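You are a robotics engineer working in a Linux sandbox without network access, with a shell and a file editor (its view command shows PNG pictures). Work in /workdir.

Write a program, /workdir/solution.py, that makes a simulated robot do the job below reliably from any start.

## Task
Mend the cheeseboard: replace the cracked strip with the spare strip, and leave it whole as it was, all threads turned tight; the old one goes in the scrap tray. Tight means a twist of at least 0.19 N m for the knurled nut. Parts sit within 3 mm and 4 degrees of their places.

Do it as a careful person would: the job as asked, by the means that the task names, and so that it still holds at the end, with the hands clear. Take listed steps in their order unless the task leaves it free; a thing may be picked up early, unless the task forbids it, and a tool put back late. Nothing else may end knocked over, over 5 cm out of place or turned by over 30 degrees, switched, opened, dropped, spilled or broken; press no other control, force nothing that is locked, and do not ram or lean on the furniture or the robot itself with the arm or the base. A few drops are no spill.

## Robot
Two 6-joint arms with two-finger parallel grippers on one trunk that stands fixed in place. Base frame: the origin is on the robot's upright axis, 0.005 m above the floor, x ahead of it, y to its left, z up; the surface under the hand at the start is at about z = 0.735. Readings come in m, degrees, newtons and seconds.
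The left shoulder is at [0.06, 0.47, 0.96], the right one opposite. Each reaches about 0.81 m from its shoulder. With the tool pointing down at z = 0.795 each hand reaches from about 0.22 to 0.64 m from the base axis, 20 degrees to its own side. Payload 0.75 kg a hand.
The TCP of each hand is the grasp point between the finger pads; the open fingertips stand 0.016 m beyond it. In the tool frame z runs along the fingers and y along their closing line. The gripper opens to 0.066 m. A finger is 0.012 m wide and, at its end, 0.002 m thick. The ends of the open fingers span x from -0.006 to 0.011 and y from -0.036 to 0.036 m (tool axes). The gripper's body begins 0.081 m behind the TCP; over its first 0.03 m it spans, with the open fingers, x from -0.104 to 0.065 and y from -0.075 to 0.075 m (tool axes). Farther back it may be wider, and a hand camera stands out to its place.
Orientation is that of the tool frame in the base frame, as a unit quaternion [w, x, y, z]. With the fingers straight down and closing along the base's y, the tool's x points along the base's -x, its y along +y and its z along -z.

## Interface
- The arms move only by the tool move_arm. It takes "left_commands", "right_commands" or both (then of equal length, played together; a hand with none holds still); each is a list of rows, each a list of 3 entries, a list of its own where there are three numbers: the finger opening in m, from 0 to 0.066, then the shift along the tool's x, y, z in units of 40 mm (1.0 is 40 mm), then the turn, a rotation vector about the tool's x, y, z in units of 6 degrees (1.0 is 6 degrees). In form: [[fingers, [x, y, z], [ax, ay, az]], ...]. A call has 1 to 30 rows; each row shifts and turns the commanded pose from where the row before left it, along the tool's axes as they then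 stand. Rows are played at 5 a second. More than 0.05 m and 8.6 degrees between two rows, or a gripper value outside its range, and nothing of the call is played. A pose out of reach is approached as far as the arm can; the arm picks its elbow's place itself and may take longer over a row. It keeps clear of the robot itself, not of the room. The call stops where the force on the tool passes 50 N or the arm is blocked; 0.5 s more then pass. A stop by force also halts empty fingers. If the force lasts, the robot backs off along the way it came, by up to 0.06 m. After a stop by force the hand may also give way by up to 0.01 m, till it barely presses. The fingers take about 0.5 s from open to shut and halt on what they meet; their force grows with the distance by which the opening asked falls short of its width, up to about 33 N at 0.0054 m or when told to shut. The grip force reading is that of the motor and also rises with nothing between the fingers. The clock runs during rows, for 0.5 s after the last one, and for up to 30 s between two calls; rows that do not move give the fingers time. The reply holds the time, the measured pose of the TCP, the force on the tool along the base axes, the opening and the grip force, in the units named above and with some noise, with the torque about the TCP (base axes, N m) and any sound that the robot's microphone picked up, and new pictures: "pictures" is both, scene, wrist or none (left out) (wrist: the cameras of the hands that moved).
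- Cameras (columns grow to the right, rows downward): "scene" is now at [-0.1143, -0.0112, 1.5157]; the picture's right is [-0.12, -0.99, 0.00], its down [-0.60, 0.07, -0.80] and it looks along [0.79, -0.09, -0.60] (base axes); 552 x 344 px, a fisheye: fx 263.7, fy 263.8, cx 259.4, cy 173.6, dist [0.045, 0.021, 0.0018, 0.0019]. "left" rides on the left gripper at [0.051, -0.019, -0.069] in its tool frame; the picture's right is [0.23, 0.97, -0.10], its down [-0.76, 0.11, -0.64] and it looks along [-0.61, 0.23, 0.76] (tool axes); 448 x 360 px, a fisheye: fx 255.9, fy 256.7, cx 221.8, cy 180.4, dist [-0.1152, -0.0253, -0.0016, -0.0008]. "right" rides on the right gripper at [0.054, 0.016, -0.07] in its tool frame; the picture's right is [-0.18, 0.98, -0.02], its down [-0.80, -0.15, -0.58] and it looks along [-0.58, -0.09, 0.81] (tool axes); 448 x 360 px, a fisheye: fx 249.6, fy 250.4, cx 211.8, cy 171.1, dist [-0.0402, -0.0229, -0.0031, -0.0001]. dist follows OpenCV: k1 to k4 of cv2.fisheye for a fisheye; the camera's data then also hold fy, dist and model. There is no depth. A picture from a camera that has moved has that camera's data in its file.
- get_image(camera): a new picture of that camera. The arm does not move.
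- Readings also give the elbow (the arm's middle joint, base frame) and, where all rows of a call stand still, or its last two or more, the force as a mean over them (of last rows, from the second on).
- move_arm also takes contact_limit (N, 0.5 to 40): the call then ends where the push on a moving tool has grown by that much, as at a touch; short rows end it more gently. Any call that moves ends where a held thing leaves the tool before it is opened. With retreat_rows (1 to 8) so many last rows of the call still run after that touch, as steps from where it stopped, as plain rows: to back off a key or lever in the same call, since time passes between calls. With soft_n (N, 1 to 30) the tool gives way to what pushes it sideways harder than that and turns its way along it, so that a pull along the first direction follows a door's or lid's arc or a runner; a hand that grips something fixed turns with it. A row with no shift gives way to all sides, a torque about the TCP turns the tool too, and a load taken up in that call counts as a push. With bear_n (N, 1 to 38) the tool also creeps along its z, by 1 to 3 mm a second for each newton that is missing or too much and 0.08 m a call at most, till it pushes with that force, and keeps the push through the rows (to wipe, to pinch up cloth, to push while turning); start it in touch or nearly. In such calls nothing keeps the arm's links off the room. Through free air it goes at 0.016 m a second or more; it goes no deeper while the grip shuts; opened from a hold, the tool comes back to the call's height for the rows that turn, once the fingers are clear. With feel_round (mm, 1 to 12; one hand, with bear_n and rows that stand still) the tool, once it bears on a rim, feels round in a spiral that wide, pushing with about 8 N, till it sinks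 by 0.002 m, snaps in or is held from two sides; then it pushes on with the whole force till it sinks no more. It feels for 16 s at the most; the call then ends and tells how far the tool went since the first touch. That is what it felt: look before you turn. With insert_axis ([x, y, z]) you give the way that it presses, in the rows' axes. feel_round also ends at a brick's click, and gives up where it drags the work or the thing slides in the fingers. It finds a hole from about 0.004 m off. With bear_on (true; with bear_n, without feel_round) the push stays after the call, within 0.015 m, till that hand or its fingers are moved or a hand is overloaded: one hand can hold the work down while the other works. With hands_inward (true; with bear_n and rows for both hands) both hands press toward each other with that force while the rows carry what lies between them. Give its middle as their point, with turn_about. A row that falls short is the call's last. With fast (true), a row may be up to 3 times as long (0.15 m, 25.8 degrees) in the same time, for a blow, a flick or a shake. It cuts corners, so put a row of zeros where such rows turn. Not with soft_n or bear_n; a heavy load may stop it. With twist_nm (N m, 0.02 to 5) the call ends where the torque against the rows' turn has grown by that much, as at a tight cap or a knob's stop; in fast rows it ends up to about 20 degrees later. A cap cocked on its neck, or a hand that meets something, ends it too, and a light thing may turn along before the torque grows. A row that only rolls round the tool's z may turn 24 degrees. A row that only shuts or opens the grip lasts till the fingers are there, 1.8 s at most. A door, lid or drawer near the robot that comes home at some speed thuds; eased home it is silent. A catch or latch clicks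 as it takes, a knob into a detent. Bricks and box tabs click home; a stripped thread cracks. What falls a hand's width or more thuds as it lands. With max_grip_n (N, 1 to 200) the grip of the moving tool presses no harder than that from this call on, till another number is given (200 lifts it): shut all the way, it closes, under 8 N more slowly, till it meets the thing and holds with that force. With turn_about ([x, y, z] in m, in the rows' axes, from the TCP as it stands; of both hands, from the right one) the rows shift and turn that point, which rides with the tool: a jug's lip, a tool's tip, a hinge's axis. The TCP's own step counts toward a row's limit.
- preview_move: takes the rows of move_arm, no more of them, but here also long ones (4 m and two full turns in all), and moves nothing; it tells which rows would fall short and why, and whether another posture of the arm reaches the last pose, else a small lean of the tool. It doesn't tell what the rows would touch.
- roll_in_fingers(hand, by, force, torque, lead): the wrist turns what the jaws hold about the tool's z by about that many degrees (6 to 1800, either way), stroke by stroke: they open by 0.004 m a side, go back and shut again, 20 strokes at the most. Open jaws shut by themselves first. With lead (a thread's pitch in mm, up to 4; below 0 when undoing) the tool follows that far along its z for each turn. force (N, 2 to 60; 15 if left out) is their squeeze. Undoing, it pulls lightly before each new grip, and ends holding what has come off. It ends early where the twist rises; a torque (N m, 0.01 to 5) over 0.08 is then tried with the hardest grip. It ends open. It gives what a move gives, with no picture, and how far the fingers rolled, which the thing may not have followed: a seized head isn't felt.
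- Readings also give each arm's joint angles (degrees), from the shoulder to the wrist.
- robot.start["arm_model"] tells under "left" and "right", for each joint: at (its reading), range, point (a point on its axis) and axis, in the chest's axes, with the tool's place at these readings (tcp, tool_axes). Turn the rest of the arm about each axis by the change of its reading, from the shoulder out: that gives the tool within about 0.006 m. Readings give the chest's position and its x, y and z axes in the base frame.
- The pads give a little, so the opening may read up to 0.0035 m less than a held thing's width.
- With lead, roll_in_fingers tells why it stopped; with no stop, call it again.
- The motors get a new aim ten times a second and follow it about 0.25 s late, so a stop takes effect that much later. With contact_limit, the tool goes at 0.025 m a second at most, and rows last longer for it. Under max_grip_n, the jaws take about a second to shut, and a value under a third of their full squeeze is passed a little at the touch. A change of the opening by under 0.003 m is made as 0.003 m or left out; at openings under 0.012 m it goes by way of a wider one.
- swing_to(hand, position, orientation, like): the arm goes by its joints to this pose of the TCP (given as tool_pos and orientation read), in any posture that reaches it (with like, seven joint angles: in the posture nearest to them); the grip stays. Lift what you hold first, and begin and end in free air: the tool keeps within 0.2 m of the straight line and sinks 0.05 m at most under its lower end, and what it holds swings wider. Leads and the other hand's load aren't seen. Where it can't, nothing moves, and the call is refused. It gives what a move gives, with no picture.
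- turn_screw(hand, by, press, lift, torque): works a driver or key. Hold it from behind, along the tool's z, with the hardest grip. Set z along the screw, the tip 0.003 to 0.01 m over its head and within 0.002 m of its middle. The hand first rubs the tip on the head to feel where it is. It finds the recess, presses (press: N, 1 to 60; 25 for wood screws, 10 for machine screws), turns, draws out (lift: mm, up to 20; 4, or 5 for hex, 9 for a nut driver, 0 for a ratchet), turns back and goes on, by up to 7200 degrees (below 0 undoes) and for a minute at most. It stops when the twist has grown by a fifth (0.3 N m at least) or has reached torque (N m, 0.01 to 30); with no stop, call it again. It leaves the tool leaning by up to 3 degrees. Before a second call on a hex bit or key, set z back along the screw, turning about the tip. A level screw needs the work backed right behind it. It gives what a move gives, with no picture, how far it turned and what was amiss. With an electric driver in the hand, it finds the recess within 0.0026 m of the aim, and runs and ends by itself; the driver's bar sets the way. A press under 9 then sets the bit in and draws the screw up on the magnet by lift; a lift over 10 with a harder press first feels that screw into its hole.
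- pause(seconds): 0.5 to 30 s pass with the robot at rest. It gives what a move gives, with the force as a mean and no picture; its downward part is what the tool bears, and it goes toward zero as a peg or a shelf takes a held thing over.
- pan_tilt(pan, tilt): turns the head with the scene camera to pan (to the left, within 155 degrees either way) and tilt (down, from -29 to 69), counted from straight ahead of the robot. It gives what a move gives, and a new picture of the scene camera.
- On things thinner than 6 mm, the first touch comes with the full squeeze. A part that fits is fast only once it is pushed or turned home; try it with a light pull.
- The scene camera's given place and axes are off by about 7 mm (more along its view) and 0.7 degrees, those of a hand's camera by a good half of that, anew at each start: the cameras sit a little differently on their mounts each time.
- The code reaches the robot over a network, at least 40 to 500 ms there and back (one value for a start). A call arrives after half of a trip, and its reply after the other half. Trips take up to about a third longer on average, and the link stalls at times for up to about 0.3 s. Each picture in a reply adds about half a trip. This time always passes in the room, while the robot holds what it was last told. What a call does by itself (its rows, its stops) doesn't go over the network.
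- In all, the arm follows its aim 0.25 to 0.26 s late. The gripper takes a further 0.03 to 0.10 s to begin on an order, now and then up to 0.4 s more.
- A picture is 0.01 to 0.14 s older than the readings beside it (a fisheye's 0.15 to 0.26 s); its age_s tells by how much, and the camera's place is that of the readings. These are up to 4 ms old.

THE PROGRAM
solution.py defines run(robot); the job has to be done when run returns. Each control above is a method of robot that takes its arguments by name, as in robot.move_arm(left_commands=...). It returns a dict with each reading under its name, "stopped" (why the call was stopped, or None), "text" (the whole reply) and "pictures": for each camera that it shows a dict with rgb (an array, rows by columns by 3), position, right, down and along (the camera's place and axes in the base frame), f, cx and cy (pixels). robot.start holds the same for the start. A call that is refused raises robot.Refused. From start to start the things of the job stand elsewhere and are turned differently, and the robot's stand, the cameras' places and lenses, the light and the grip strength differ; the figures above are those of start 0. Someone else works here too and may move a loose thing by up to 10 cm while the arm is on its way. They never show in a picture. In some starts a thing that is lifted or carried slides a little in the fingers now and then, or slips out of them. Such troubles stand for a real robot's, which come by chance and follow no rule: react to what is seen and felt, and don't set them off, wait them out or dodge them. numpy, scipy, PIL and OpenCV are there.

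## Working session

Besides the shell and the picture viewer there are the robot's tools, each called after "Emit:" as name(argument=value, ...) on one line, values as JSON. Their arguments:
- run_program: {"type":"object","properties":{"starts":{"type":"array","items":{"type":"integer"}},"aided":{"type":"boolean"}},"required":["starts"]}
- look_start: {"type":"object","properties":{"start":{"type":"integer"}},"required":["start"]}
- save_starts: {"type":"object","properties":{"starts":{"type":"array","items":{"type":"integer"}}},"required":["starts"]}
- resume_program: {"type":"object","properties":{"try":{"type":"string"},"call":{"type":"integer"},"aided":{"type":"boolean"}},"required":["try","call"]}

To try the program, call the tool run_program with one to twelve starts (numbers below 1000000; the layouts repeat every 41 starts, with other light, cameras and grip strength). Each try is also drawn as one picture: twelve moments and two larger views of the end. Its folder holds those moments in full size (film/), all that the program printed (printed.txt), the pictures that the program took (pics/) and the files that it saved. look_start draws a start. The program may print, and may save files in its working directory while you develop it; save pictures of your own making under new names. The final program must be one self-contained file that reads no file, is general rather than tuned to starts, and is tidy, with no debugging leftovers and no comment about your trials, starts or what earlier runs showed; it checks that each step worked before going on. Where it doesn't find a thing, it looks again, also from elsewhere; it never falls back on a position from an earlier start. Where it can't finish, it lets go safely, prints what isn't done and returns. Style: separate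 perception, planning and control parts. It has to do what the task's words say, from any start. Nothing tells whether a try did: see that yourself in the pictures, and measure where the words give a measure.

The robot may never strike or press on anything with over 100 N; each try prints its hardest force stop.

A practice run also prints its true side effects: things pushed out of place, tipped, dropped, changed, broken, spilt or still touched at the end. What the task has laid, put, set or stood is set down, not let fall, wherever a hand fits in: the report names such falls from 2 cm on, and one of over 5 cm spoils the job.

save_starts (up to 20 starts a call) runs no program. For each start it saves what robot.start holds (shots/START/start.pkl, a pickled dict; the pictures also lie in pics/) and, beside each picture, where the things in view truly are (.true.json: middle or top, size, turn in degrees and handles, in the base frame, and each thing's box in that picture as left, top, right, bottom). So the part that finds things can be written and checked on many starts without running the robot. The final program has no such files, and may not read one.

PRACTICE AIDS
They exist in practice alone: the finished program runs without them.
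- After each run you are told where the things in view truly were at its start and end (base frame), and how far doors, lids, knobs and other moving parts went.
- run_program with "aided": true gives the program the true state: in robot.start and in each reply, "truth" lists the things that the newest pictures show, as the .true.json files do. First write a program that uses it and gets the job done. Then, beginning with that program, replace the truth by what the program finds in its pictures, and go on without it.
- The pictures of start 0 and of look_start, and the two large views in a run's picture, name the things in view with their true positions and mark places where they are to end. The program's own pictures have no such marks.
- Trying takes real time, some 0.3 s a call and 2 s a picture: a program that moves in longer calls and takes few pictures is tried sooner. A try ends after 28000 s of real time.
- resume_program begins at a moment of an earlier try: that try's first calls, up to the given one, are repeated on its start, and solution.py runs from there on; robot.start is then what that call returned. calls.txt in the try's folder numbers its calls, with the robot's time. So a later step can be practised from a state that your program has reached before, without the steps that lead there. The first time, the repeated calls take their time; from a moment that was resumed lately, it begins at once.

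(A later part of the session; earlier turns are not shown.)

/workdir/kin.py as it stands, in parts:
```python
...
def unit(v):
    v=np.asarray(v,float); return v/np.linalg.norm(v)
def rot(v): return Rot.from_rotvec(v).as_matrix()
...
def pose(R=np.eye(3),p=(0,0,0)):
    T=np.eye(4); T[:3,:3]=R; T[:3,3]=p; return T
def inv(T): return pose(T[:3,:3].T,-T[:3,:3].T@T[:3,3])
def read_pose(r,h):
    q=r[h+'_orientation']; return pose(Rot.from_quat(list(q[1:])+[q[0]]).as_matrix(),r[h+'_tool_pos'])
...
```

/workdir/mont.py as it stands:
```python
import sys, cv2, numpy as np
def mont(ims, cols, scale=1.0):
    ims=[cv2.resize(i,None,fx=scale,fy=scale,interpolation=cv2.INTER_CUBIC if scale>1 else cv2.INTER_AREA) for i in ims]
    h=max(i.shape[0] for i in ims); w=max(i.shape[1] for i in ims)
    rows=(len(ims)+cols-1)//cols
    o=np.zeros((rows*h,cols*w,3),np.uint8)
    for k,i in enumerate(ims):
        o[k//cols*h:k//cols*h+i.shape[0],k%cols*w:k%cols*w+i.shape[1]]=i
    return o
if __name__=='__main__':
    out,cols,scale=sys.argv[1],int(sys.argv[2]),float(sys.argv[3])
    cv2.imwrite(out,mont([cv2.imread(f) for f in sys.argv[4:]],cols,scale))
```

Emit:
run_program(starts=[1,4,9], aided=true)

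```text
start 1: the program ran to its end; ended at 69 s after 54 calls; force stops 0; side effects: none; picture: runs/006_start1/film.png
truly, at the start (base frame, m): rod strip middle [0.4, 0.103, 0.836], turned -83.0 degrees; padauk board strip middle [0.4, 0.103, 0.78], turned -83.0 degrees; maple board strip middle [0.4, 0.103, 0.799], turned -83.0 degrees; spare strip middle [0.421, 0.403, 0.759], turned -83.0 degrees; maple board strip middle [0.4, 0.103, 0.862], turned -83.0 degrees; handle strip middle [0.4, 0.103, 0.895], turned -83.0 degrees; knurled nut middle [0.392, 0.174, 0.923], turned -83.0 degrees; knurled nut middle [0.409, 0.032, 0.923], turned -83.0 degrees; cracked strip middle [0.4, 0.103, 0.831], turned -83.0 degrees; scrap tray top [0.498, -0.176, 0.736], turned -93.0 degrees; board cradle middle [0.4, 0.103, 0.748], turned -83.0 degrees; repair parts board middle [0.336, 0.393, 0.739], turned -83.0 degrees; scrap tray middle [0.498, -0.176, 0.751], turned -93.0 degrees; leaflet middle [0.684, 0.176, 0.864], turned -89.0 degrees
truly, at the end (base frame, m): rod strip middle [0.4, 0.103, 0.836], turned -83.0 degrees; padauk board strip middle [0.4, 0.103, 0.78], turned -83.0 degrees; maple board strip middle [0.4, 0.103, 0.799], turned -83.0 degrees; spare strip middle [0.421, 0.403, 0.759], turned -83.0 degrees; maple board strip middle [0.4, 0.103, 0.862], turned -83.0 degrees; handle strip middle [0.4, 0.103, 0.895], turned -83.0 degrees; knurled nut middle [0.392, 0.174, 0.923], turned -83.0 degrees; knurled nut middle [0.409, 0.032, 0.923], turned -83.0 degrees; cracked strip middle [0.4, 0.103, 0.831], turned -83.0 degrees; scrap tray top [0.498, -0.176, 0.736], turned -93.0 degrees; board cradle middle [0.4, 0.103, 0.748],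 turned -83.0 degrees; repair parts board middle [0.336, 0.393, 0.739], turned -83.0 degrees; leaflet middle [0.684, 0.176, 0.864], turned -89.0 degrees; scrap tray middle [0.498, -0.176, 0.751], turned -93.0 degrees
75, 0, 0.06]
skip 60 30 [0.075, 0, 0.06]
skip 90 30 [0.075, 0, 0.06]
skip 120 30 [0.075, 0, 0.06]
skip 120 30 [-0.075, 0, 0.06]
skip 75 30 [-0.075, 0, 0.06]
23  l t 28.8 p [390.8 175.9 969.5] err [-0.06 -1.54 -6.5 ] [ 0.76  0.83 -0.56] F [4.9, -4.5, 0.3] [0.13, 0.21, -0.05] g 0.066 0.1  1.8
25  l t 31.6 p [389.  178.  978.3] err [-1.86  0.56  2.3 ] [-0.09 -0.09  0.13] F [-6.3, 3.0, -1.9] [-0.02, -0.21, 0.1] g 0.066 0.0  1.7
27  l t 34.5 p [390.8 178.5 978.4] err [-0.06  1.06  2.4 ] [-0.53 -0.05  0.7 ] F [-6.9, 3.9, -2.1] [-0.11, -0.12, 0.12] g 0.066 0.0  1.7
29  l t 37.5 p [390.9 178.2 965.2] err [  0.04   0.76 -10.8 ] [0.86 1.13 0.09] F [5.0, -3.1, 0.2] [0.08, 0.18, -0.01] g 0.066 0.1  1.8
31  l t 40.6 p [390.8 178.2 965.3] err [ -0.06   0.76 -10.7 ] [ 0.87  1.23 -0.33] F [1.2, -2.1, -2.7] [-0.05, -0.09, 0.0] g 0.066 0.1  1.7
skip 80 0 [-0.075, 0, 0.06]
skip 130 0 [-0.075, 0, 0.06]
skip 180 0 [-0.075, 0, 0.06]
33  l t 47.4 p [391.  178.1 965.3] err [  0.14   0.66 -10.7 ] [0.83 1.19 0.37] F [1.1, -0.8, -2.0] [-0.06, -0.13, -0.02] g 0.066 0.0  3.8
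35  l t 52.4 p [ 369.3  102.  1017.5] err [-0.92  2.66  1.5 ] [0.33 0.17 0.49] F [-3.4, 7.3, -2.2] [0.13, 0.17, 0.06] g 0.066 0.2  2.9
37  l t 56.0 p [302.9  90.4 939.4] err [ 2.15 -0.41 -6.6 ] [ 1.05 -0.02  0.26] F [2.0, -7.4, -1.4] [0.0, 0.0, 0.04] g 0.066 0.0  2.2
skip 30 65 [-0.12, -0.06, 0.05]
39  l t 58.0 p [337.7 134.4 958.9] err [-50.11 -67.85 -27.1 ] [ 0.56  0.02 35.17] F [3.7, -5.4, -1.6] [-0.04, -0.1, 0.13] g 0.066 0.1  1.1
41  l t 59.1 p [338.6 135.3 958.8] err [-61.4  32.3 -37.2] [-24.78   9.96  30.96] F [-1.6, -1.3, -1.3] [-0.04, -0.19, 0.1] g 0.066 0.0  0.6
43  l t 60.1 p [337.4 136.1 957.2] err [-58.94   3.32 -38.8 ] [ -8.12 -25.67  36.86] F [-1.6, -1.0, -2.2] [-0.1, -0.16, 0.09] g 0.066 0.0  0.6
45  l t 61.2 p [337.3 136.1 957.1] err [ -59.04    3.32 -118.9 ] [-16.48  -7.38  33.85] F [-0.5, -1.8, -2.9] [-0.07, -0.19, 0.1] g 0.066 0.2  0.6
47  l t 63.8 p [279.2 203.9 874.6] err [-102.52  -47.98 -141.4 ] [-17.89  -8.19  34.15] F [1.3, -1.5, 4.2] [0.18, 0.18, 0.01] g 0.066 0.0  1.5
49  l t 64.9 p [277.5 205.8 870.1] err [ -92.03 -145.34  -45.9 ] [-5.32 -2.71 34.56] F [0.7, -0.3, 4.3] [0.14, 0.14, -0.02] g 0.066 0.0  0.6
51  l t 66.8 p [276.2 206.  868.6] err [ -93.33 -145.14  -47.4 ] [-5.23 -2.29 34.22] F [0.4, -1.0, -0.4] [-0.14, -0.15, -0.03] g 0.0 25.5  1.0
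53  l t 68.5 p [276.5 206.1 869.3] err [ -93.03 -145.04  -46.7 ] [-5.55 -2.58 34.86] F [1.1, -0.2, 4.2] [0.16, 0.14, -0.05] g 0.0199 0.0  0.9

start 4: the program ran to its end; ended at 57 s after 39 calls; force stops 0; side effects: none; picture: runs/006_start4/film.png
truly, at the start (base frame, m): rod strip middle [0.416, 0.019, 0.848], turned -90.0 degrees; padauk board strip middle [0.416, 0.019, 0.788], turned -90.0 degrees; maple board strip middle [0.416, 0.019, 0.809], turned -90.0 degrees; spare strip middle [0.479, 0.314, 0.766], turned -90.0 degrees; maple board strip middle [0.416, 0.019, 0.877], turned -90.0 degrees; handle strip middle [0.416, 0.019, 0.913], turned -90.0 degrees; knurled nut middle [0.416, 0.096, 0.944], turned -90.0 degrees; knurled nut middle [0.416, -0.059, 0.944], turned -90.0 degrees; cracked strip middle [0.416, 0.019, 0.843], turned -90.0 degrees; scrap tray top [0.379, -0.298, 0.74], turned -91.0 degrees; board cradle middle [0.416, 0.019, 0.753], turned -90.0 degrees; scrap tray middle [0.379, -0.298, 0.756], turned -91.0 degrees; repair parts board middle [0.386, 0.314, 0.743], turned -90.0 degrees
truly, at the end (base frame, m): rod strip middle [0.416, 0.019, 0.848], turned -90.0 degrees; padauk board strip middle [0.416, 0.019, 0.788], turned -90.0 degrees; maple board strip middle [0.416, 0.019, 0.809], turned -90.0 degrees; spare strip middle [0.479, 0.314, 0.766], turned -90.0 degrees; maple board strip middle [0.416, 0.019, 0.877], turned -90.0 degrees; handle strip middle [0.416, 0.019, 0.913], turned -90.0 degrees; knurled nut middle [0.416, 0.096, 0.944], turned -90.0 degrees; knurled nut middle [0.416, -0.059, 0.944], turned -90.0 degrees; cracked strip middle [0.416, 0.019, 0.843], turned -90.0 degrees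; scrap tray top [0.379, -0.298, 0.74], turned -91.0 degrees; board cradle middle [0.416, 0.019, 0.753], turned -90.0 degrees; scrap tray middle [0.379, -0.298, 0.756], turned -91.0 degrees; repair parts board middle [0.386, 0.314, 0.743], turned -90.0 degrees; leaflet middle [0.678, -0.075, 0.868], turned -93.0 degrees
418.   19.6 969.1] err [  2.    0.6 -16.9] [1.03 1.54 0.27] F [10.4, -8.5, 0.4] [0.17, 0.1, -0.08] g 0.0659 0.0  1.1
11  l t 15.2 p [388.7  18.8 991.7] err [  2.7  -0.2 -14.3] [ 0.77  1.33 -0.09] F [9.6, -8.0, 1.2] [0.09, 0.19, -0.1] g 0.0659 0.1  1.1
13  l t 16.9 p [413.3  20.1 988.2] err [-2.7  1.1  2.2] [-0.33  0.13  0.13] F [-8.7, 7.1, -2.1] [-0.09, -0.15, 0.1] g 0.0659 0.1  1.0
15  l t 18.8 p [ 416.8  -18.  1008.9] err [0.8 3.  2.9] [-0.43  0.08  0.23] F [-8.9, 9.8, -4.0] [-0.18, -0.11, 0.06] g 0.0659 0.0  1.2
17  l t 20.7 p [415.9  17.9 969.7] err [ -0.1  -1.1 -16.3] [0.92 1.54 0.01] F [9.3, -9.5, 0.9] [0.13, 0.12, -0.13] g 0.0659 0.1  1.2
skip -30 30 [0.075, 0, 0.06]
19  l t 22.9 p [417.4 -54.5 999.8] err [1.4 1.5 3.8] [-0.25  0.06 -0.1 ] F [-11.8, 13.6, -4.8] [-0.14, -0.06, 0.04] g 0.0659 0.0  1.2
21  l t 25.2 p [417.8 -56.2 974. ] err [  1.8  -0.2 -22. ] [ 1.67  1.51 -0.17] F [3.9, -5.7, -0.9] [-0.06, -0.01, 0.01] g 0.0659 0.0  1.3
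skip 60 30 [0.075, 0, 0.06]
skip 90 30 [0.075, 0, 0.06]
skip 120 30 [0.075, 0, 0.06]
skip 120 30 [-0.075, 0, 0.06]
skip 75 30 [-0.075, 0, 0.06]
23  l t 28.3 p [415.9  92.9 983. ] err [ -0.1  -1.1 -13. ] [0.89 1.45 0.05] F [8.5, -7.4, 0.7] [0.2, 0.14, -0.05] g 0.0659 0.0  1.8
25  l t 31.2 p [413.7  94.3 998.3] err [-2.3  0.3  2.3] [-0.26  0.12  0.25] F [-8.5, 5.7, -2.8] [-0.1, -0.12, 0.09] g 0.0659 0.0  1.7
27  l t 34.1 p [416.7  95.1 998. ] err [0.7 1.1 2. ] [-0.39  0.19  0.58] F [-13.4, 9.5, -4.8] [-0.05, -0.13, 0.11] g 0.0659 0.2  1.7
29  l t 37.2 p [417.4  93.9 979.3] err [  1.4  -0.1 -16.7] [0.92 1.48 0.05] F [3.9, -3.4, -2.6] [-0.17, -0.08, -0.04] g 0.0659 0.1  1.7
31  l t 40.3 p [417.   94.1 979.8] err [  1.    0.1 -16.2] [1.02 1.53 0.1 ] F [0.7, -0.5, -2.4] [-0.11, -0.14, 0.0] g 0.0659 0.1  1.6
skip 80 0 [-0.075, 0, 0.06]
skip 130 0 [-0.075, 0, 0.06]
skip 180 0 [-0.075, 0, 0.06]
33  l t 47.2 p [417.7  93.9 980.9] err [  1.7  -0.1 -15.1] [0.94 1.24 0.38] F [10.3, -11.2, 3.5] [0.09, 0.16, 0.01] g 0.0659 0.0  3.6
skip 120 20 [0, -0.03, 0.1]
36  l t 55.0 p [315.3  18.2 955.6] err [ -0.7  -0.8 -10.4] [0.84 0.48 0.31] F [1.7, -10.3, -2.0] [0.07, 0.0, 0.21] g 0.0659 0.0  0.8
skip 30 65 [-0.12, -0.06, 0.05]
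38  l t 57.1 p [354.1  55.4 971.3] err [-61.9 -63.6 -34.7] [ 0.95 -0.16 37.56] F [3.2, -6.9, -2.9] [0.16, 0.0, 0.11] g 0.0659 0.0  1.2
skip 0 36 [-0.0, 0, 0.08]
skip 0 36 [-0.03, 0, 0.08]
skip 0 36 [-0.03, 0, 0.16]
skip 0 36 [-0.15, 0, 0.1]
skip 0 50 [-0.25, 0, 0.0]
skip 0 50 [-0.25, 0, 0.0]
skip 0 50 [-0.25, 0, 0.0]

start 9: the program ran to its end; ended at 75 s after 42 calls; force stops 0; side effects: none; picture: runs/006_start9/film.png
truly, at the start (base frame, m): rod strip middle [0.372, 0.09, 0.854], turned -88.0 degrees; padauk board strip middle [0.372, 0.09, 0.795], turned -88.0 degrees; maple board strip middle [0.372, 0.09, 0.815], turned -88.0 degrees; spare strip middle [0.425, 0.386, 0.772], turned -88.0 degrees; maple board strip middle [0.372, 0.09, 0.882], turned -88.0 degrees; handle strip middle [0.372, 0.09, 0.918], turned -88.0 degrees; knurled nut middle [0.37, 0.166, 0.948], turned -88.0 degrees; knurled nut middle [0.375, 0.013, 0.948], turned -88.0 degrees; cracked strip middle [0.372, 0.09, 0.849], turned -88.0 degrees; scrap tray top [0.35, -0.23, 0.747], turned -90.0 degrees; board cradle middle [0.372, 0.09, 0.76], turned -88.0 degrees; repair parts board middle [0.299, 0.395, 0.751], turned -82.0 degrees; scrap tray middle [0.35, -0.23, 0.763], turned -90.0 degrees; leaflet middle [0.582, 0.011, 0.876], turned -81.0 degrees
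truly, at the end (base frame, m): rod strip middle [0.372, 0.09, 0.854], turned -88.0 degrees; padauk board strip middle [0.372, 0.09, 0.795], turned -88.0 degrees; maple board strip middle [0.372, 0.09, 0.815], turned -88.0 degrees; spare strip middle [0.425, 0.386, 0.772], turned -88.0 degrees; maple board strip middle [0.372, 0.09, 0.882], turned -88.0 degrees; handle strip middle [0.372, 0.09, 0.918], turned -88.0 degrees; knurled nut middle [0.37, 0.166, 0.948], turned -88.0 degrees; knurled nut middle [0.375, 0.013, 0.948], turned -88.0 degrees; cracked strip middle [0.372, 0.09, 0.849], turned -88.0 degrees; scrap tray top [0.35, -0.23, 0.747], turned -90.0 degrees; repair parts board middle [0.299, 0.395, 0.751], turned -82.0 degrees; board cradle middle [0.372, 0.09, 0.76], turned -88.0 degrees; scrap tray middle [0.35, -0.23, 0.763], turned -90.0 degrees; leaflet middle [0.582, 0.011, 0.876], turned -81.0 degrees
0.1  1.2
13  l t 21.3 p [368.4  91.1 991.4] err [-3.6  1.1  1.4] [ 0.41  0.1  -0.15] F [-5.5, 3.9, -0.5] [0.17, 0.14, -0.1] g 0.066 0.1  1.1
15  l t 23.8 p [ 372.9   52.6 1011.8] err [-0.5   2.58  1.8 ] [ 0.06 -0.32  0.15] F [-5.8, 6.3, -2.5] [-0.14, -0.14, 0.11] g 0.066 0.1  1.3
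17  l t 26.3 p [371.7  89.6 979. ] err [ -0.3  -0.4 -11. ] [ 1.16  1.03 -0.2 ] F [5.8, -5.8, 0.2] [0.14, 0.12, -0.12] g 0.066 0.1  1.2
19  l t 29.3 p [ 374.8   16.2 1000. ] err [0.18 1.15 0.  ] [ 0.05 -0.3   0.38] F [-8.2, 7.6, -2.4] [-0.17, -0.09, 0.09] g 0.066 0.1  1.6
21  l t 32.2 p [376.3  15.2 983.4] err [  1.68   0.15 -16.6 ] [ 1.5   1.13 -0.37] F [7.8, -7.3, 0.8] [0.13, 0.14, -0.12] g 0.066 0.0  1.5
skip 30 30 [0.075, 0, 0.06]
skip 60 30 [0.075, 0, 0.06]
skip 90 30 [0.075, 0, 0.06]
skip 120 30 [0.075, 0, 0.06]
skip 120 30 [-0.075, 0, 0.06]
skip 75 30 [-0.075, 0, 0.06]
23  l t 35.9 p [369.3 163.6 991.7] err [-0.08 -1.35 -8.3 ] [ 0.63  0.97 -0.61] F [4.7, -5.6, 1.0] [0.09, 0.19, -0.05] g 0.066 0.1  2.0
25  l t 39.3 p [ 366.9  165.7 1001.8] err [-2.48  0.75  1.8 ] [ 0.04 -0.05 -0.02] F [-6.7, 1.8, -1.4] [0.0, -0.2, 0.07] g 0.066 0.1  1.9
27  l t 42.7 p [ 369.2  166.2 1002.3] err [-0.18  1.25  2.3 ] [-0.06 -0.06  0.5 ] F [-7.5, 5.3, -2.4] [-0.12, -0.12, 0.12] g 0.066 0.0  1.9
29  l t 46.4 p [370.4 163.9 990.3] err [ 1.02 -1.05 -9.7 ] [0.89 0.93 0.09] F [5.7, -5.4, 0.4] [0.04, 0.13, -0.05] g 0.066 0.1  1.9
31  l t 50.0 p [370.5 165.1 990. ] err [  1.12   0.15 -10.  ] [1.21 0.77 0.  ] F [4.4, -3.9, -0.3] [0.05, 0.07, 0.0] g 0.066 0.1  1.8
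skip 80 0 [-0.075, 0, 0.06]
skip 130 0 [-0.075, 0, 0.06]
skip 180 0 [-0.075, 0, 0.06]
33  l t 57.4 p [369.7 164.4 990.2] err [ 0.32 -0.55 -9.8 ] [0.91 0.9  0.08] F [4.9, -3.8, -0.5] [0.13, 0.16, 0.03] g 0.066 0.0  4.0
35  l t 63.0 p [ 341.4   92.  1041.3] err [-0.62  3.05  1.3 ] [0.67 0.05 0.3 ] F [-3.6, 7.3, -2.5] [0.1, 0.14, 0.13] g 0.066 0.1  3.2
37  l t 67.2 p [274.1  87.1 962. ] err [ 2.04  0.59 -8.  ] [ 1.21 -0.38  0.23] F [1.0, -7.2, -1.5] [0.07, -0.08, 0.21] g 0.066 0.1  2.5
skip 30 65 [-0.12, -0.06, 0.05]
39  l t 70.0 p [312.  128.  980.2] err [-56.51 -61.94 -29.8 ] [ 0.67 -0.45 35.54] F [3.6, -4.5, -1.1] [0.08, -0.03, 0.08] g 0.066 0.0  1.5
skip 0 36 [-0.0, 0, 0.08]
skip 0 36 [-0.03, 0, 0.08]
skip 0 36 [-0.03, 0, 0.16]
skip 0 36 [-0.15, 0, 0.1]
41  l t 73.8 p [221.1 245.5 914.4] err [-142.18  -94.35  -25.6 ] [ 0.34 -0.45 35.06] F [2.6, -5.5, -0.3] [0.02, 0.08, -0.05] g 0.066 0.1  2.0
skip 0 50 [-0.25, 0, 0.0]
skip 0 50 [-0.25, 0, 0.0]
```

View /workdir/v/a.png

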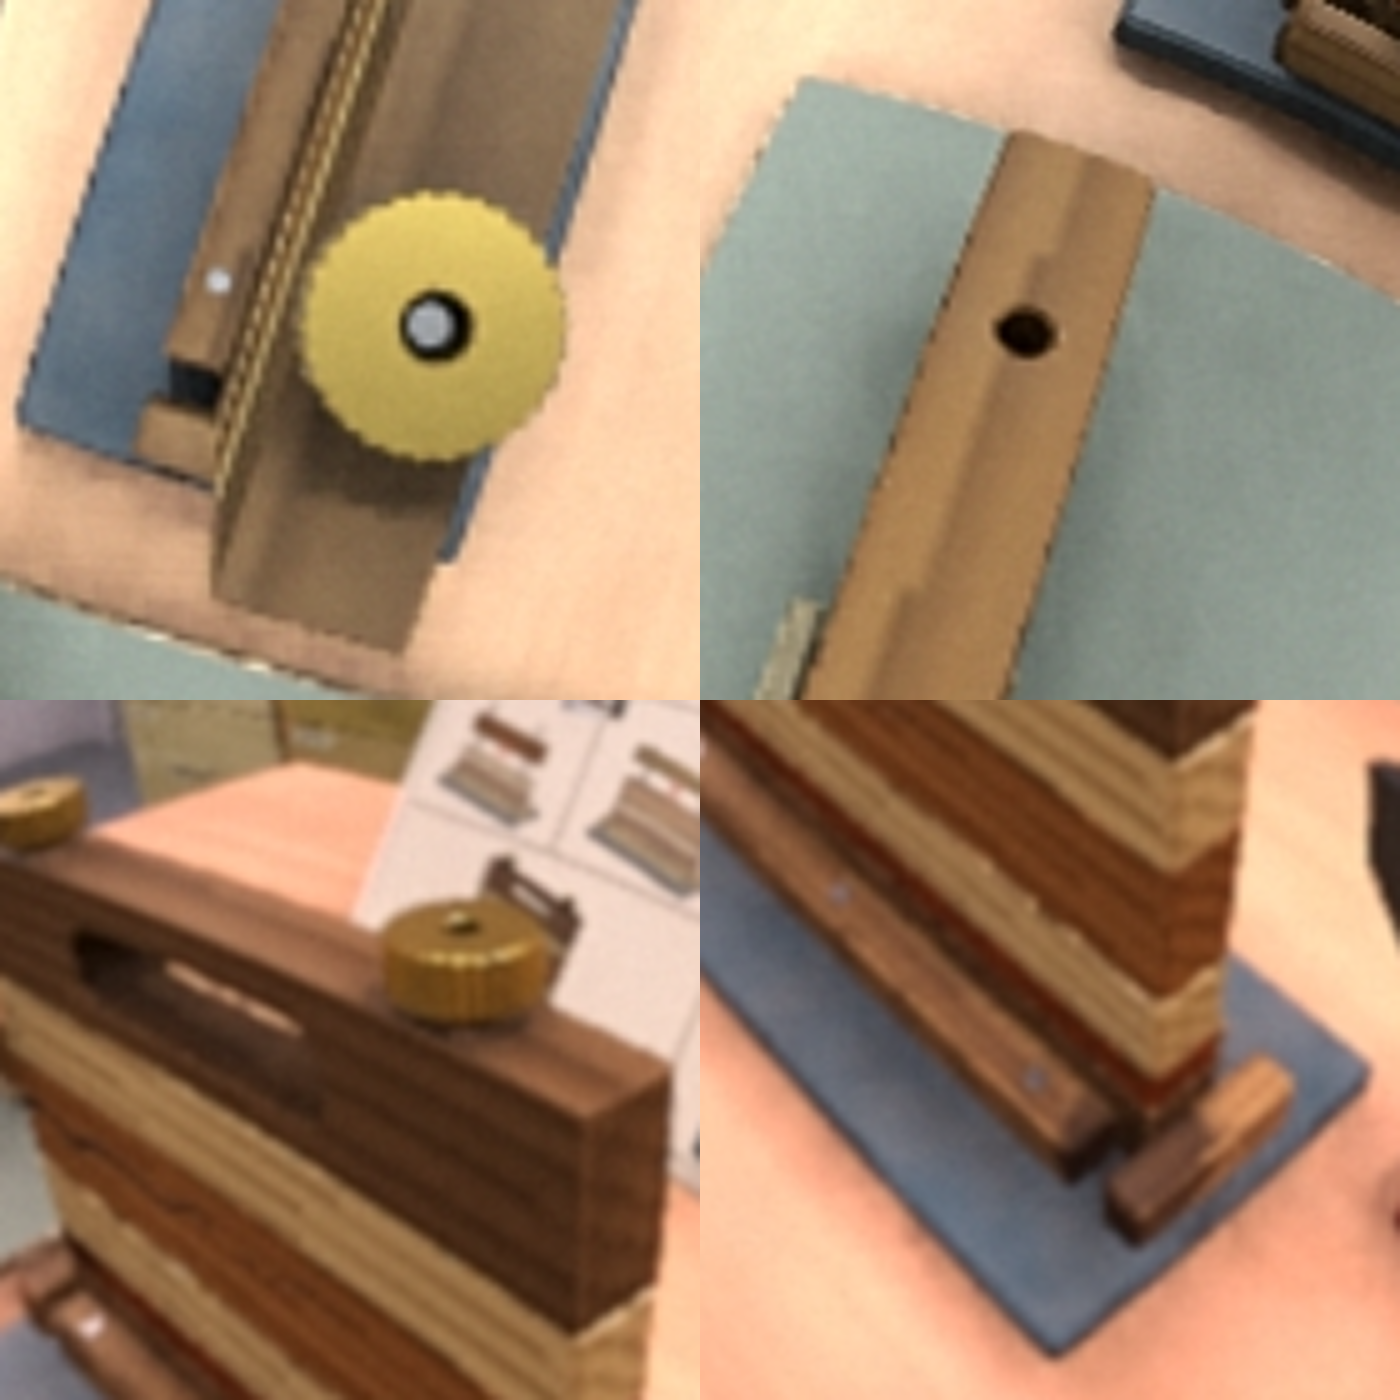

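```bash
cd /workdir; cat > vis0.py <<'E'
import numpy as np, cv2, pickle
from kin import *
np.set_printoptions(precision=2,suppress=True,linewidth=200)
class View:
    def __init__(s,p):
        s.rgb=p['rgb']; s.f=np.array([p['f'],p['fy']]); s.c=np.array([p['cx'],p['cy']]); s.k=np.array(p['dist'])
        s.T=pose(Rot.from_matrix(np.array([p['right'],p['down'],p['along']]).T).as_matrix(),p['position'])
        s.img=cv2.GaussianBlur(s.rgb.astype(np.float32),(0,0),.7)
        g=cv2.GaussianBlur(s.rgb.astype(np.float32),(0,0),1.5)
        s.ok=np.ones(s.rgb.shape[:2],np.uint8)
    def proj(s,P):
        r=np.hypot(P[...,0],P[...,1])+1e-12; t=np.arctan2(r,P[...,2]); t=np.minimum(t,1.25); t2=t*t
        d=t*(1+t2*(s.k[0]+t2*(s.k[1]+t2*(s.k[2]+t2*s.k[3]))))
        return P[...,:2]*(d/r)[...,None]*s.f+s.c
    def rays(s,uv):
        m=(np.asarray(uv,float)-s.c)/s.f; d=np.hypot(m[...,0],m[...,1])+1e-12
        t=np.linspace(0,1.25,500); t2=t*t; t=np.interp(d,t*(1+t2*(s.k[0]+t2*(s.k[1]+t2*(s.k[2]+t2*s.k[3])))),t)
        return np.concatenate([m*(np.sin(t)/d)[...,None],np.cos(t)[...,None]],-1)
def ap(T,P): return P@T[:3,:3].T+T[:3,3]
def samp(img,uv):
    sh=uv.shape[:-1]; m=uv.reshape(sh[0],-1,2).astype(np.float32)
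    return cv2.remap(img,m,None,cv2.INTER_LINEAR,borderMode=cv2.BORDER_CONSTANT).reshape(sh+img.shape[2:])
def ortho(v,Tcb,o,a,b,na,nb):
    P=np.array(o)+np.arange(na)[None,:,None]*np.array(a)+np.arange(nb)[:,None,None]*np.array(b)
    return cv2.remap(v.rgb,v.proj(ap(Tcb,P)).astype(np.float32),None,cv2.INTER_CUBIC)
def views(run,cam='left'):
    L=pickle.load(open(f'/workdir/runs/{run}/log.pkl','rb')); out=[]; last=None
    for tag,k,r,cmd in L:
        if 'left_tool_pos' in r: last=r
        if cam in r.get('pictures',{}):
            v=View(r['pictures'][cam]); v.r=last; v.cmd=cmd; v.tag=tag; v.truth=r.get('truth'); out.append(v)
    return L[0][2],out
E
cat > /tmp/f.py <<'E'
import sys; sys.path.insert(0,'/workdir')
from vis0 import *
from mont import mont
# average the fingers' inner planes over all starts
ims=[]
for h in ('left','right'):
  for sg in (-1,1):
    acc=[]
    for s in range(40):
        S=pickle.load(open(f'shots/{s}/start.pkl','rb')); v=View(S['pictures'][h]); Tct=inv(v.T)@read_pose(S,h)
        o=ortho(v,Tct,[-.04,sg*.033,.03],[.0002,0,0],[0,0,-.0002],400,600).astype(float).max(2)
        acc.append(o<60)
    a=cv2.applyColorMap((np.mean(acc,0)*255).astype(np.uint8),cv2.COLORMAP_JET)
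    a[::50]//=2; a[:,::50]//=2; a[150]=255; a[:,200]=255
    ims.append(a)
S,V=views('005_start1')
for v,sg in ((V[1],-1),(V[1],1),(V[6],-1),(V[6],1)):
    Tct=inv(v.T)@read_pose(v.r,'left')
    a=ortho(v,Tct,[-.04,sg*v.r['left_grip_width']/2,.03],[.0002,0,0],[0,0,-.0002],400,600)[...,::-1]
    a=(255*(a/255.)**.5).astype(np.uint8); a[::50]//=2; a[:,::50]//=2; a[150]=255; a[:,200]=255; ims.append(a)
cv2.imwrite('v/a.png',mont(ims,4))
E
python3 /tmp/f.py
```

```text
(no output)
```

View /workdir/v/a.png

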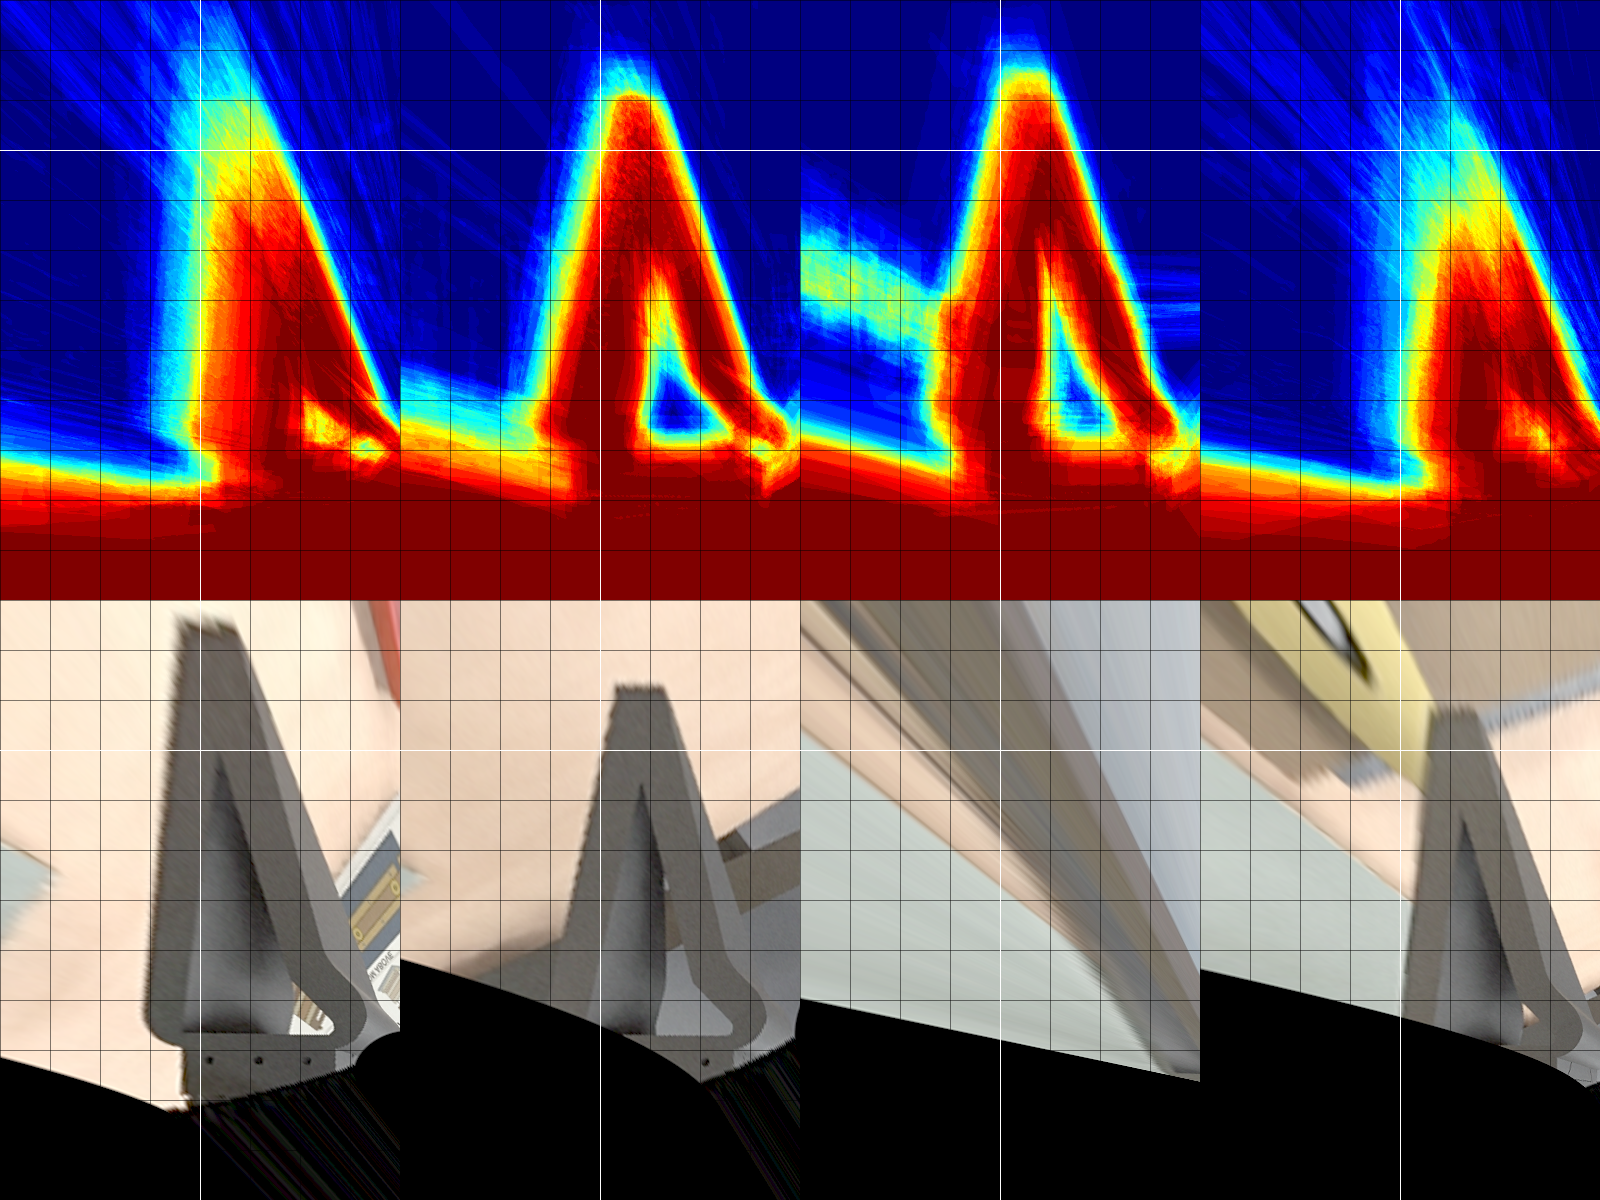

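```bash
cd /workdir; cat >> vis0.py <<'E'

def measure(v,P,D,R=6,signed=0):
    """P,D camera frame. returns uv,n,offset candidates,strength"""
    uv=v.proj(P); t=v.proj(P+1e-4*D)-uv; t/=np.linalg.norm(t,axis=1,keepdims=True)+1e-12; n=np.c_[-t[:,1],t[:,0]]
    o=np.arange(-R-1,R+1.01,.5)
    pr=sum(samp(v.img,uv[:,None]+o[None,:,None]*n[:,None]+a*t[:,None]) for a in(-2,-1,0,1,2))/5
    d=pr[:,2:]-pr[:,:-2]; o=o[1:-1]
    g=np.linalg.norm(d,axis=2)
    a,b,c=g[:,:-2],g[:,1:-1],g[:,2:]
    pk=(b>a)&(b>=c)&(b>4)
    off=o[1:-1]+.25*(a-c)/np.minimum(a-2*b+c,-1e-6)
    return uv,n,np.where(pk,off,99),np.where(pk,b,0),pr
def pick(off,st,cur,sig):
    sc=np.sqrt(st)*np.exp(-.5*((off-cur[:,None])/sig)**2); j=sc.argmax(1); i=np.arange(len(j))
    return off[i,j],st[i,j]
E
cat > /tmp/fing.py <<'E'
import sys; sys.path.insert(0,'/workdir')
from vis0 import *
from mont import mont
def model(g,w):
    P=[];D=[]
    for sg in(-1,1):
        y=w/2+g[0]
        A=[g[1],y,.016];B=[g[2],y+g[7],-.05];C=[g[3],y,.016];C2=[g[3],y+g[4],.016];E=[g[5],y+g[6],-.025]
        for a,b,n,lo,hi in((A,B,24,.03,.95),(A,C,4,.25,.75),(C2,E,20,.08,.95)):
            a=np.array(a)*[1,sg,1];b=np.array(b)*[1,sg,1]
            P.append(a+np.linspace(lo,hi,n)[:,None]*(b-a));D.append(np.tile(unit(b-a),(n,1)))
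    return np.vstack(P),np.vstack(D)
g=np.array([0,.001,-.011,.0105,.002,.021,.016,0])
V=[]
for h in('left','right'):
    for s in range(40):
        S=pickle.load(open(f'shots/{s}/start.pkl','rb')); v=View(S['pictures'][h]); v.Tct=inv(v.T)@read_pose(S,h); v.w=S[h+'_grip_width']; v.x=np.zeros(6); V.append(v)
def Tc(v,x): return pose(rot(x[3:]),x[:3])@v.Tct
rng=np.random.default_rng(0)
sp=np.r_[[.003]*3,[.005]*3]
def coarse(v):
    P,D=model(g,v.w); gr=cv2.GaussianBlur(np.clip(v.img.max(2),40,100),(0,0),1.5)
    m=np.zeros(3);sd=np.ones(3)*.003; P=ap(v.Tct,P);D=D@v.Tct[:3,:3].T
    for it in range(6):
        X=m+sd*rng.standard_normal((400,3)); uv=v.proj(P+X[:,None]); t=v.proj(P+X[:,None]+1e-4*D)-uv; t/=np.linalg.norm(t,axis=2,keepdims=True); n=np.stack([-t[...,1],t[...,0]],-1)
        sc=np.abs(samp(gr,uv+2.5*n)-samp(gr,uv-2.5*n)).mean(1); e=X[np.argsort(-sc)[:25]]; m=e.mean(0); sd=e.std(0)*1.2+1e-4
    v.x=np.r_[m,0,0,0]
for rnd in range(12):
    H=np.zeros((8,8));b=np.zeros(8);rs=[]
    for v in V:
        if rnd in(0,3): coarse(v)
        P,D=model(g,v.w); T=Tc(v,v.x); uv,n,off,st,_=measure(v,ap(T,P),D@T[:3,:3].T,8)
        sig=4 if rnd<3 else 2 if rnd<6 else 1
        o,s_=pick(off,st,np.zeros(len(P)),sig); w=(s_>8)/(1+(o/(sig*.5))**2)**2*((uv>4)&(uv<[444,356])).all(1)/.5**2
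        f=lambda x,g:((v.proj(ap(Tc(v,x),model(g,v.w)[0]))-uv)*n).sum(1)
        Jx=np.array([f(v.x+1e-6*e,g)/1e-6 for e in np.eye(6)]).T; Jg=np.array([f(v.x,g+1e-6*e)/1e-6 for e in np.eye(8)]).T
        A=np.linalg.inv(Jx.T*w@Jx+np.diag(sp**-2)); bx=Jx.T*w@o-v.x/sp**2; C=Jx.T*w@Jg
        H+=Jg.T*w@Jg-C.T@A@C; b+=Jg.T*w@o-C.T@A@bx; v.tmp=(A,bx,C); rs.append(np.median(np.abs(o)))
    dg=np.linalg.solve(H+np.eye(8)*1e4,b); g+=dg
    for v in V: A,bx,C=v.tmp; v.x+=A@(bx-C@dg)
    print(rnd,g*1000,np.median(rs),np.max(rs))
X=np.array([v.x for v in V]); 
for k in(X[:40],X[40:]): print(k.mean(0)*1000,k.std(0)*1000)
ims=[]
for v in V[::20]:
    im=cv2.resize(v.rgb[...,::-1],None,fx=2,fy=2,interpolation=cv2.INTER_CUBIC)
    for u in v.proj(ap(Tc(v,v.x),model(g,v.w)[0])): cv2.circle(im,tuple(int(round(a)) for a in u*2+.5),1,(0,255,0),-1)
    ims.append(im[150:])
cv2.imwrite('v/a.png',mont(ims,2))
E
python3 /tmp/fing.py
```

```text
0 [  0.43   0.29 -18.11  10.5    0.61  18.83  18.49   3.26] 1.16185811907053 2.3249000310897827
1 [ -0.05   0.7  -20.88  10.48   1.66  18.79  19.14   5.18] 0.25589964911341667 1.3595130369067192
2 [ -0.21   0.81 -22.17  10.34   2.34  18.75  19.49   6.04] 0.13595685735344887 0.8555520921945572
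3 [ -0.01   0.63 -23.09  10.15   2.65  18.48  20.11   6.48] 0.8209585398435593 1.6406261399388313
4 [ -0.11   0.75 -23.01  10.23   2.61  18.59  19.98   6.52] 0.11169498600065708 0.3564261198043823
5 [ -0.12   0.77 -22.99  10.24   2.6   18.6   19.97   6.52] 0.08596179448068142 0.2981809452176094
6 [ -0.12   0.77 -23.01  10.23   2.63  18.58  20.01   6.53] 0.08676747046411037 0.3061704933643341
7 [ -0.12   0.77 -23.    10.23   2.62  18.59  20.     6.53] 0.0846904069185257 0.29444971680641174
8 [ -0.12   0.77 -23.    10.23   2.62  18.58  20.01   6.53] 0.08401097543537617 0.2876657247543335
9 [ -0.12   0.76 -23.    10.23   2.62  18.58  20.01   6.53] 0.08830900117754936 0.2941020131111145
10 [ -0.12   0.77 -23.    10.23   2.61  18.58  20.     6.53] 0.08818959072232246 0.29885948449373245
11 [ -0.12   0.76 -23.    10.23   2.61  18.58  20.01   6.53] 0.08858734741806984 0.3004431426525116
[ 0.09  0.69 -0.44 -0.36 -2.23 -0.3 ] [2.55 2.07 4.33 3.86 2.53 4.39]
[ 0.76 -0.4  -0.33  0.36 -0.87 -1.39] [2.04 2.37 5.31 3.74 3.78 4.58]
```

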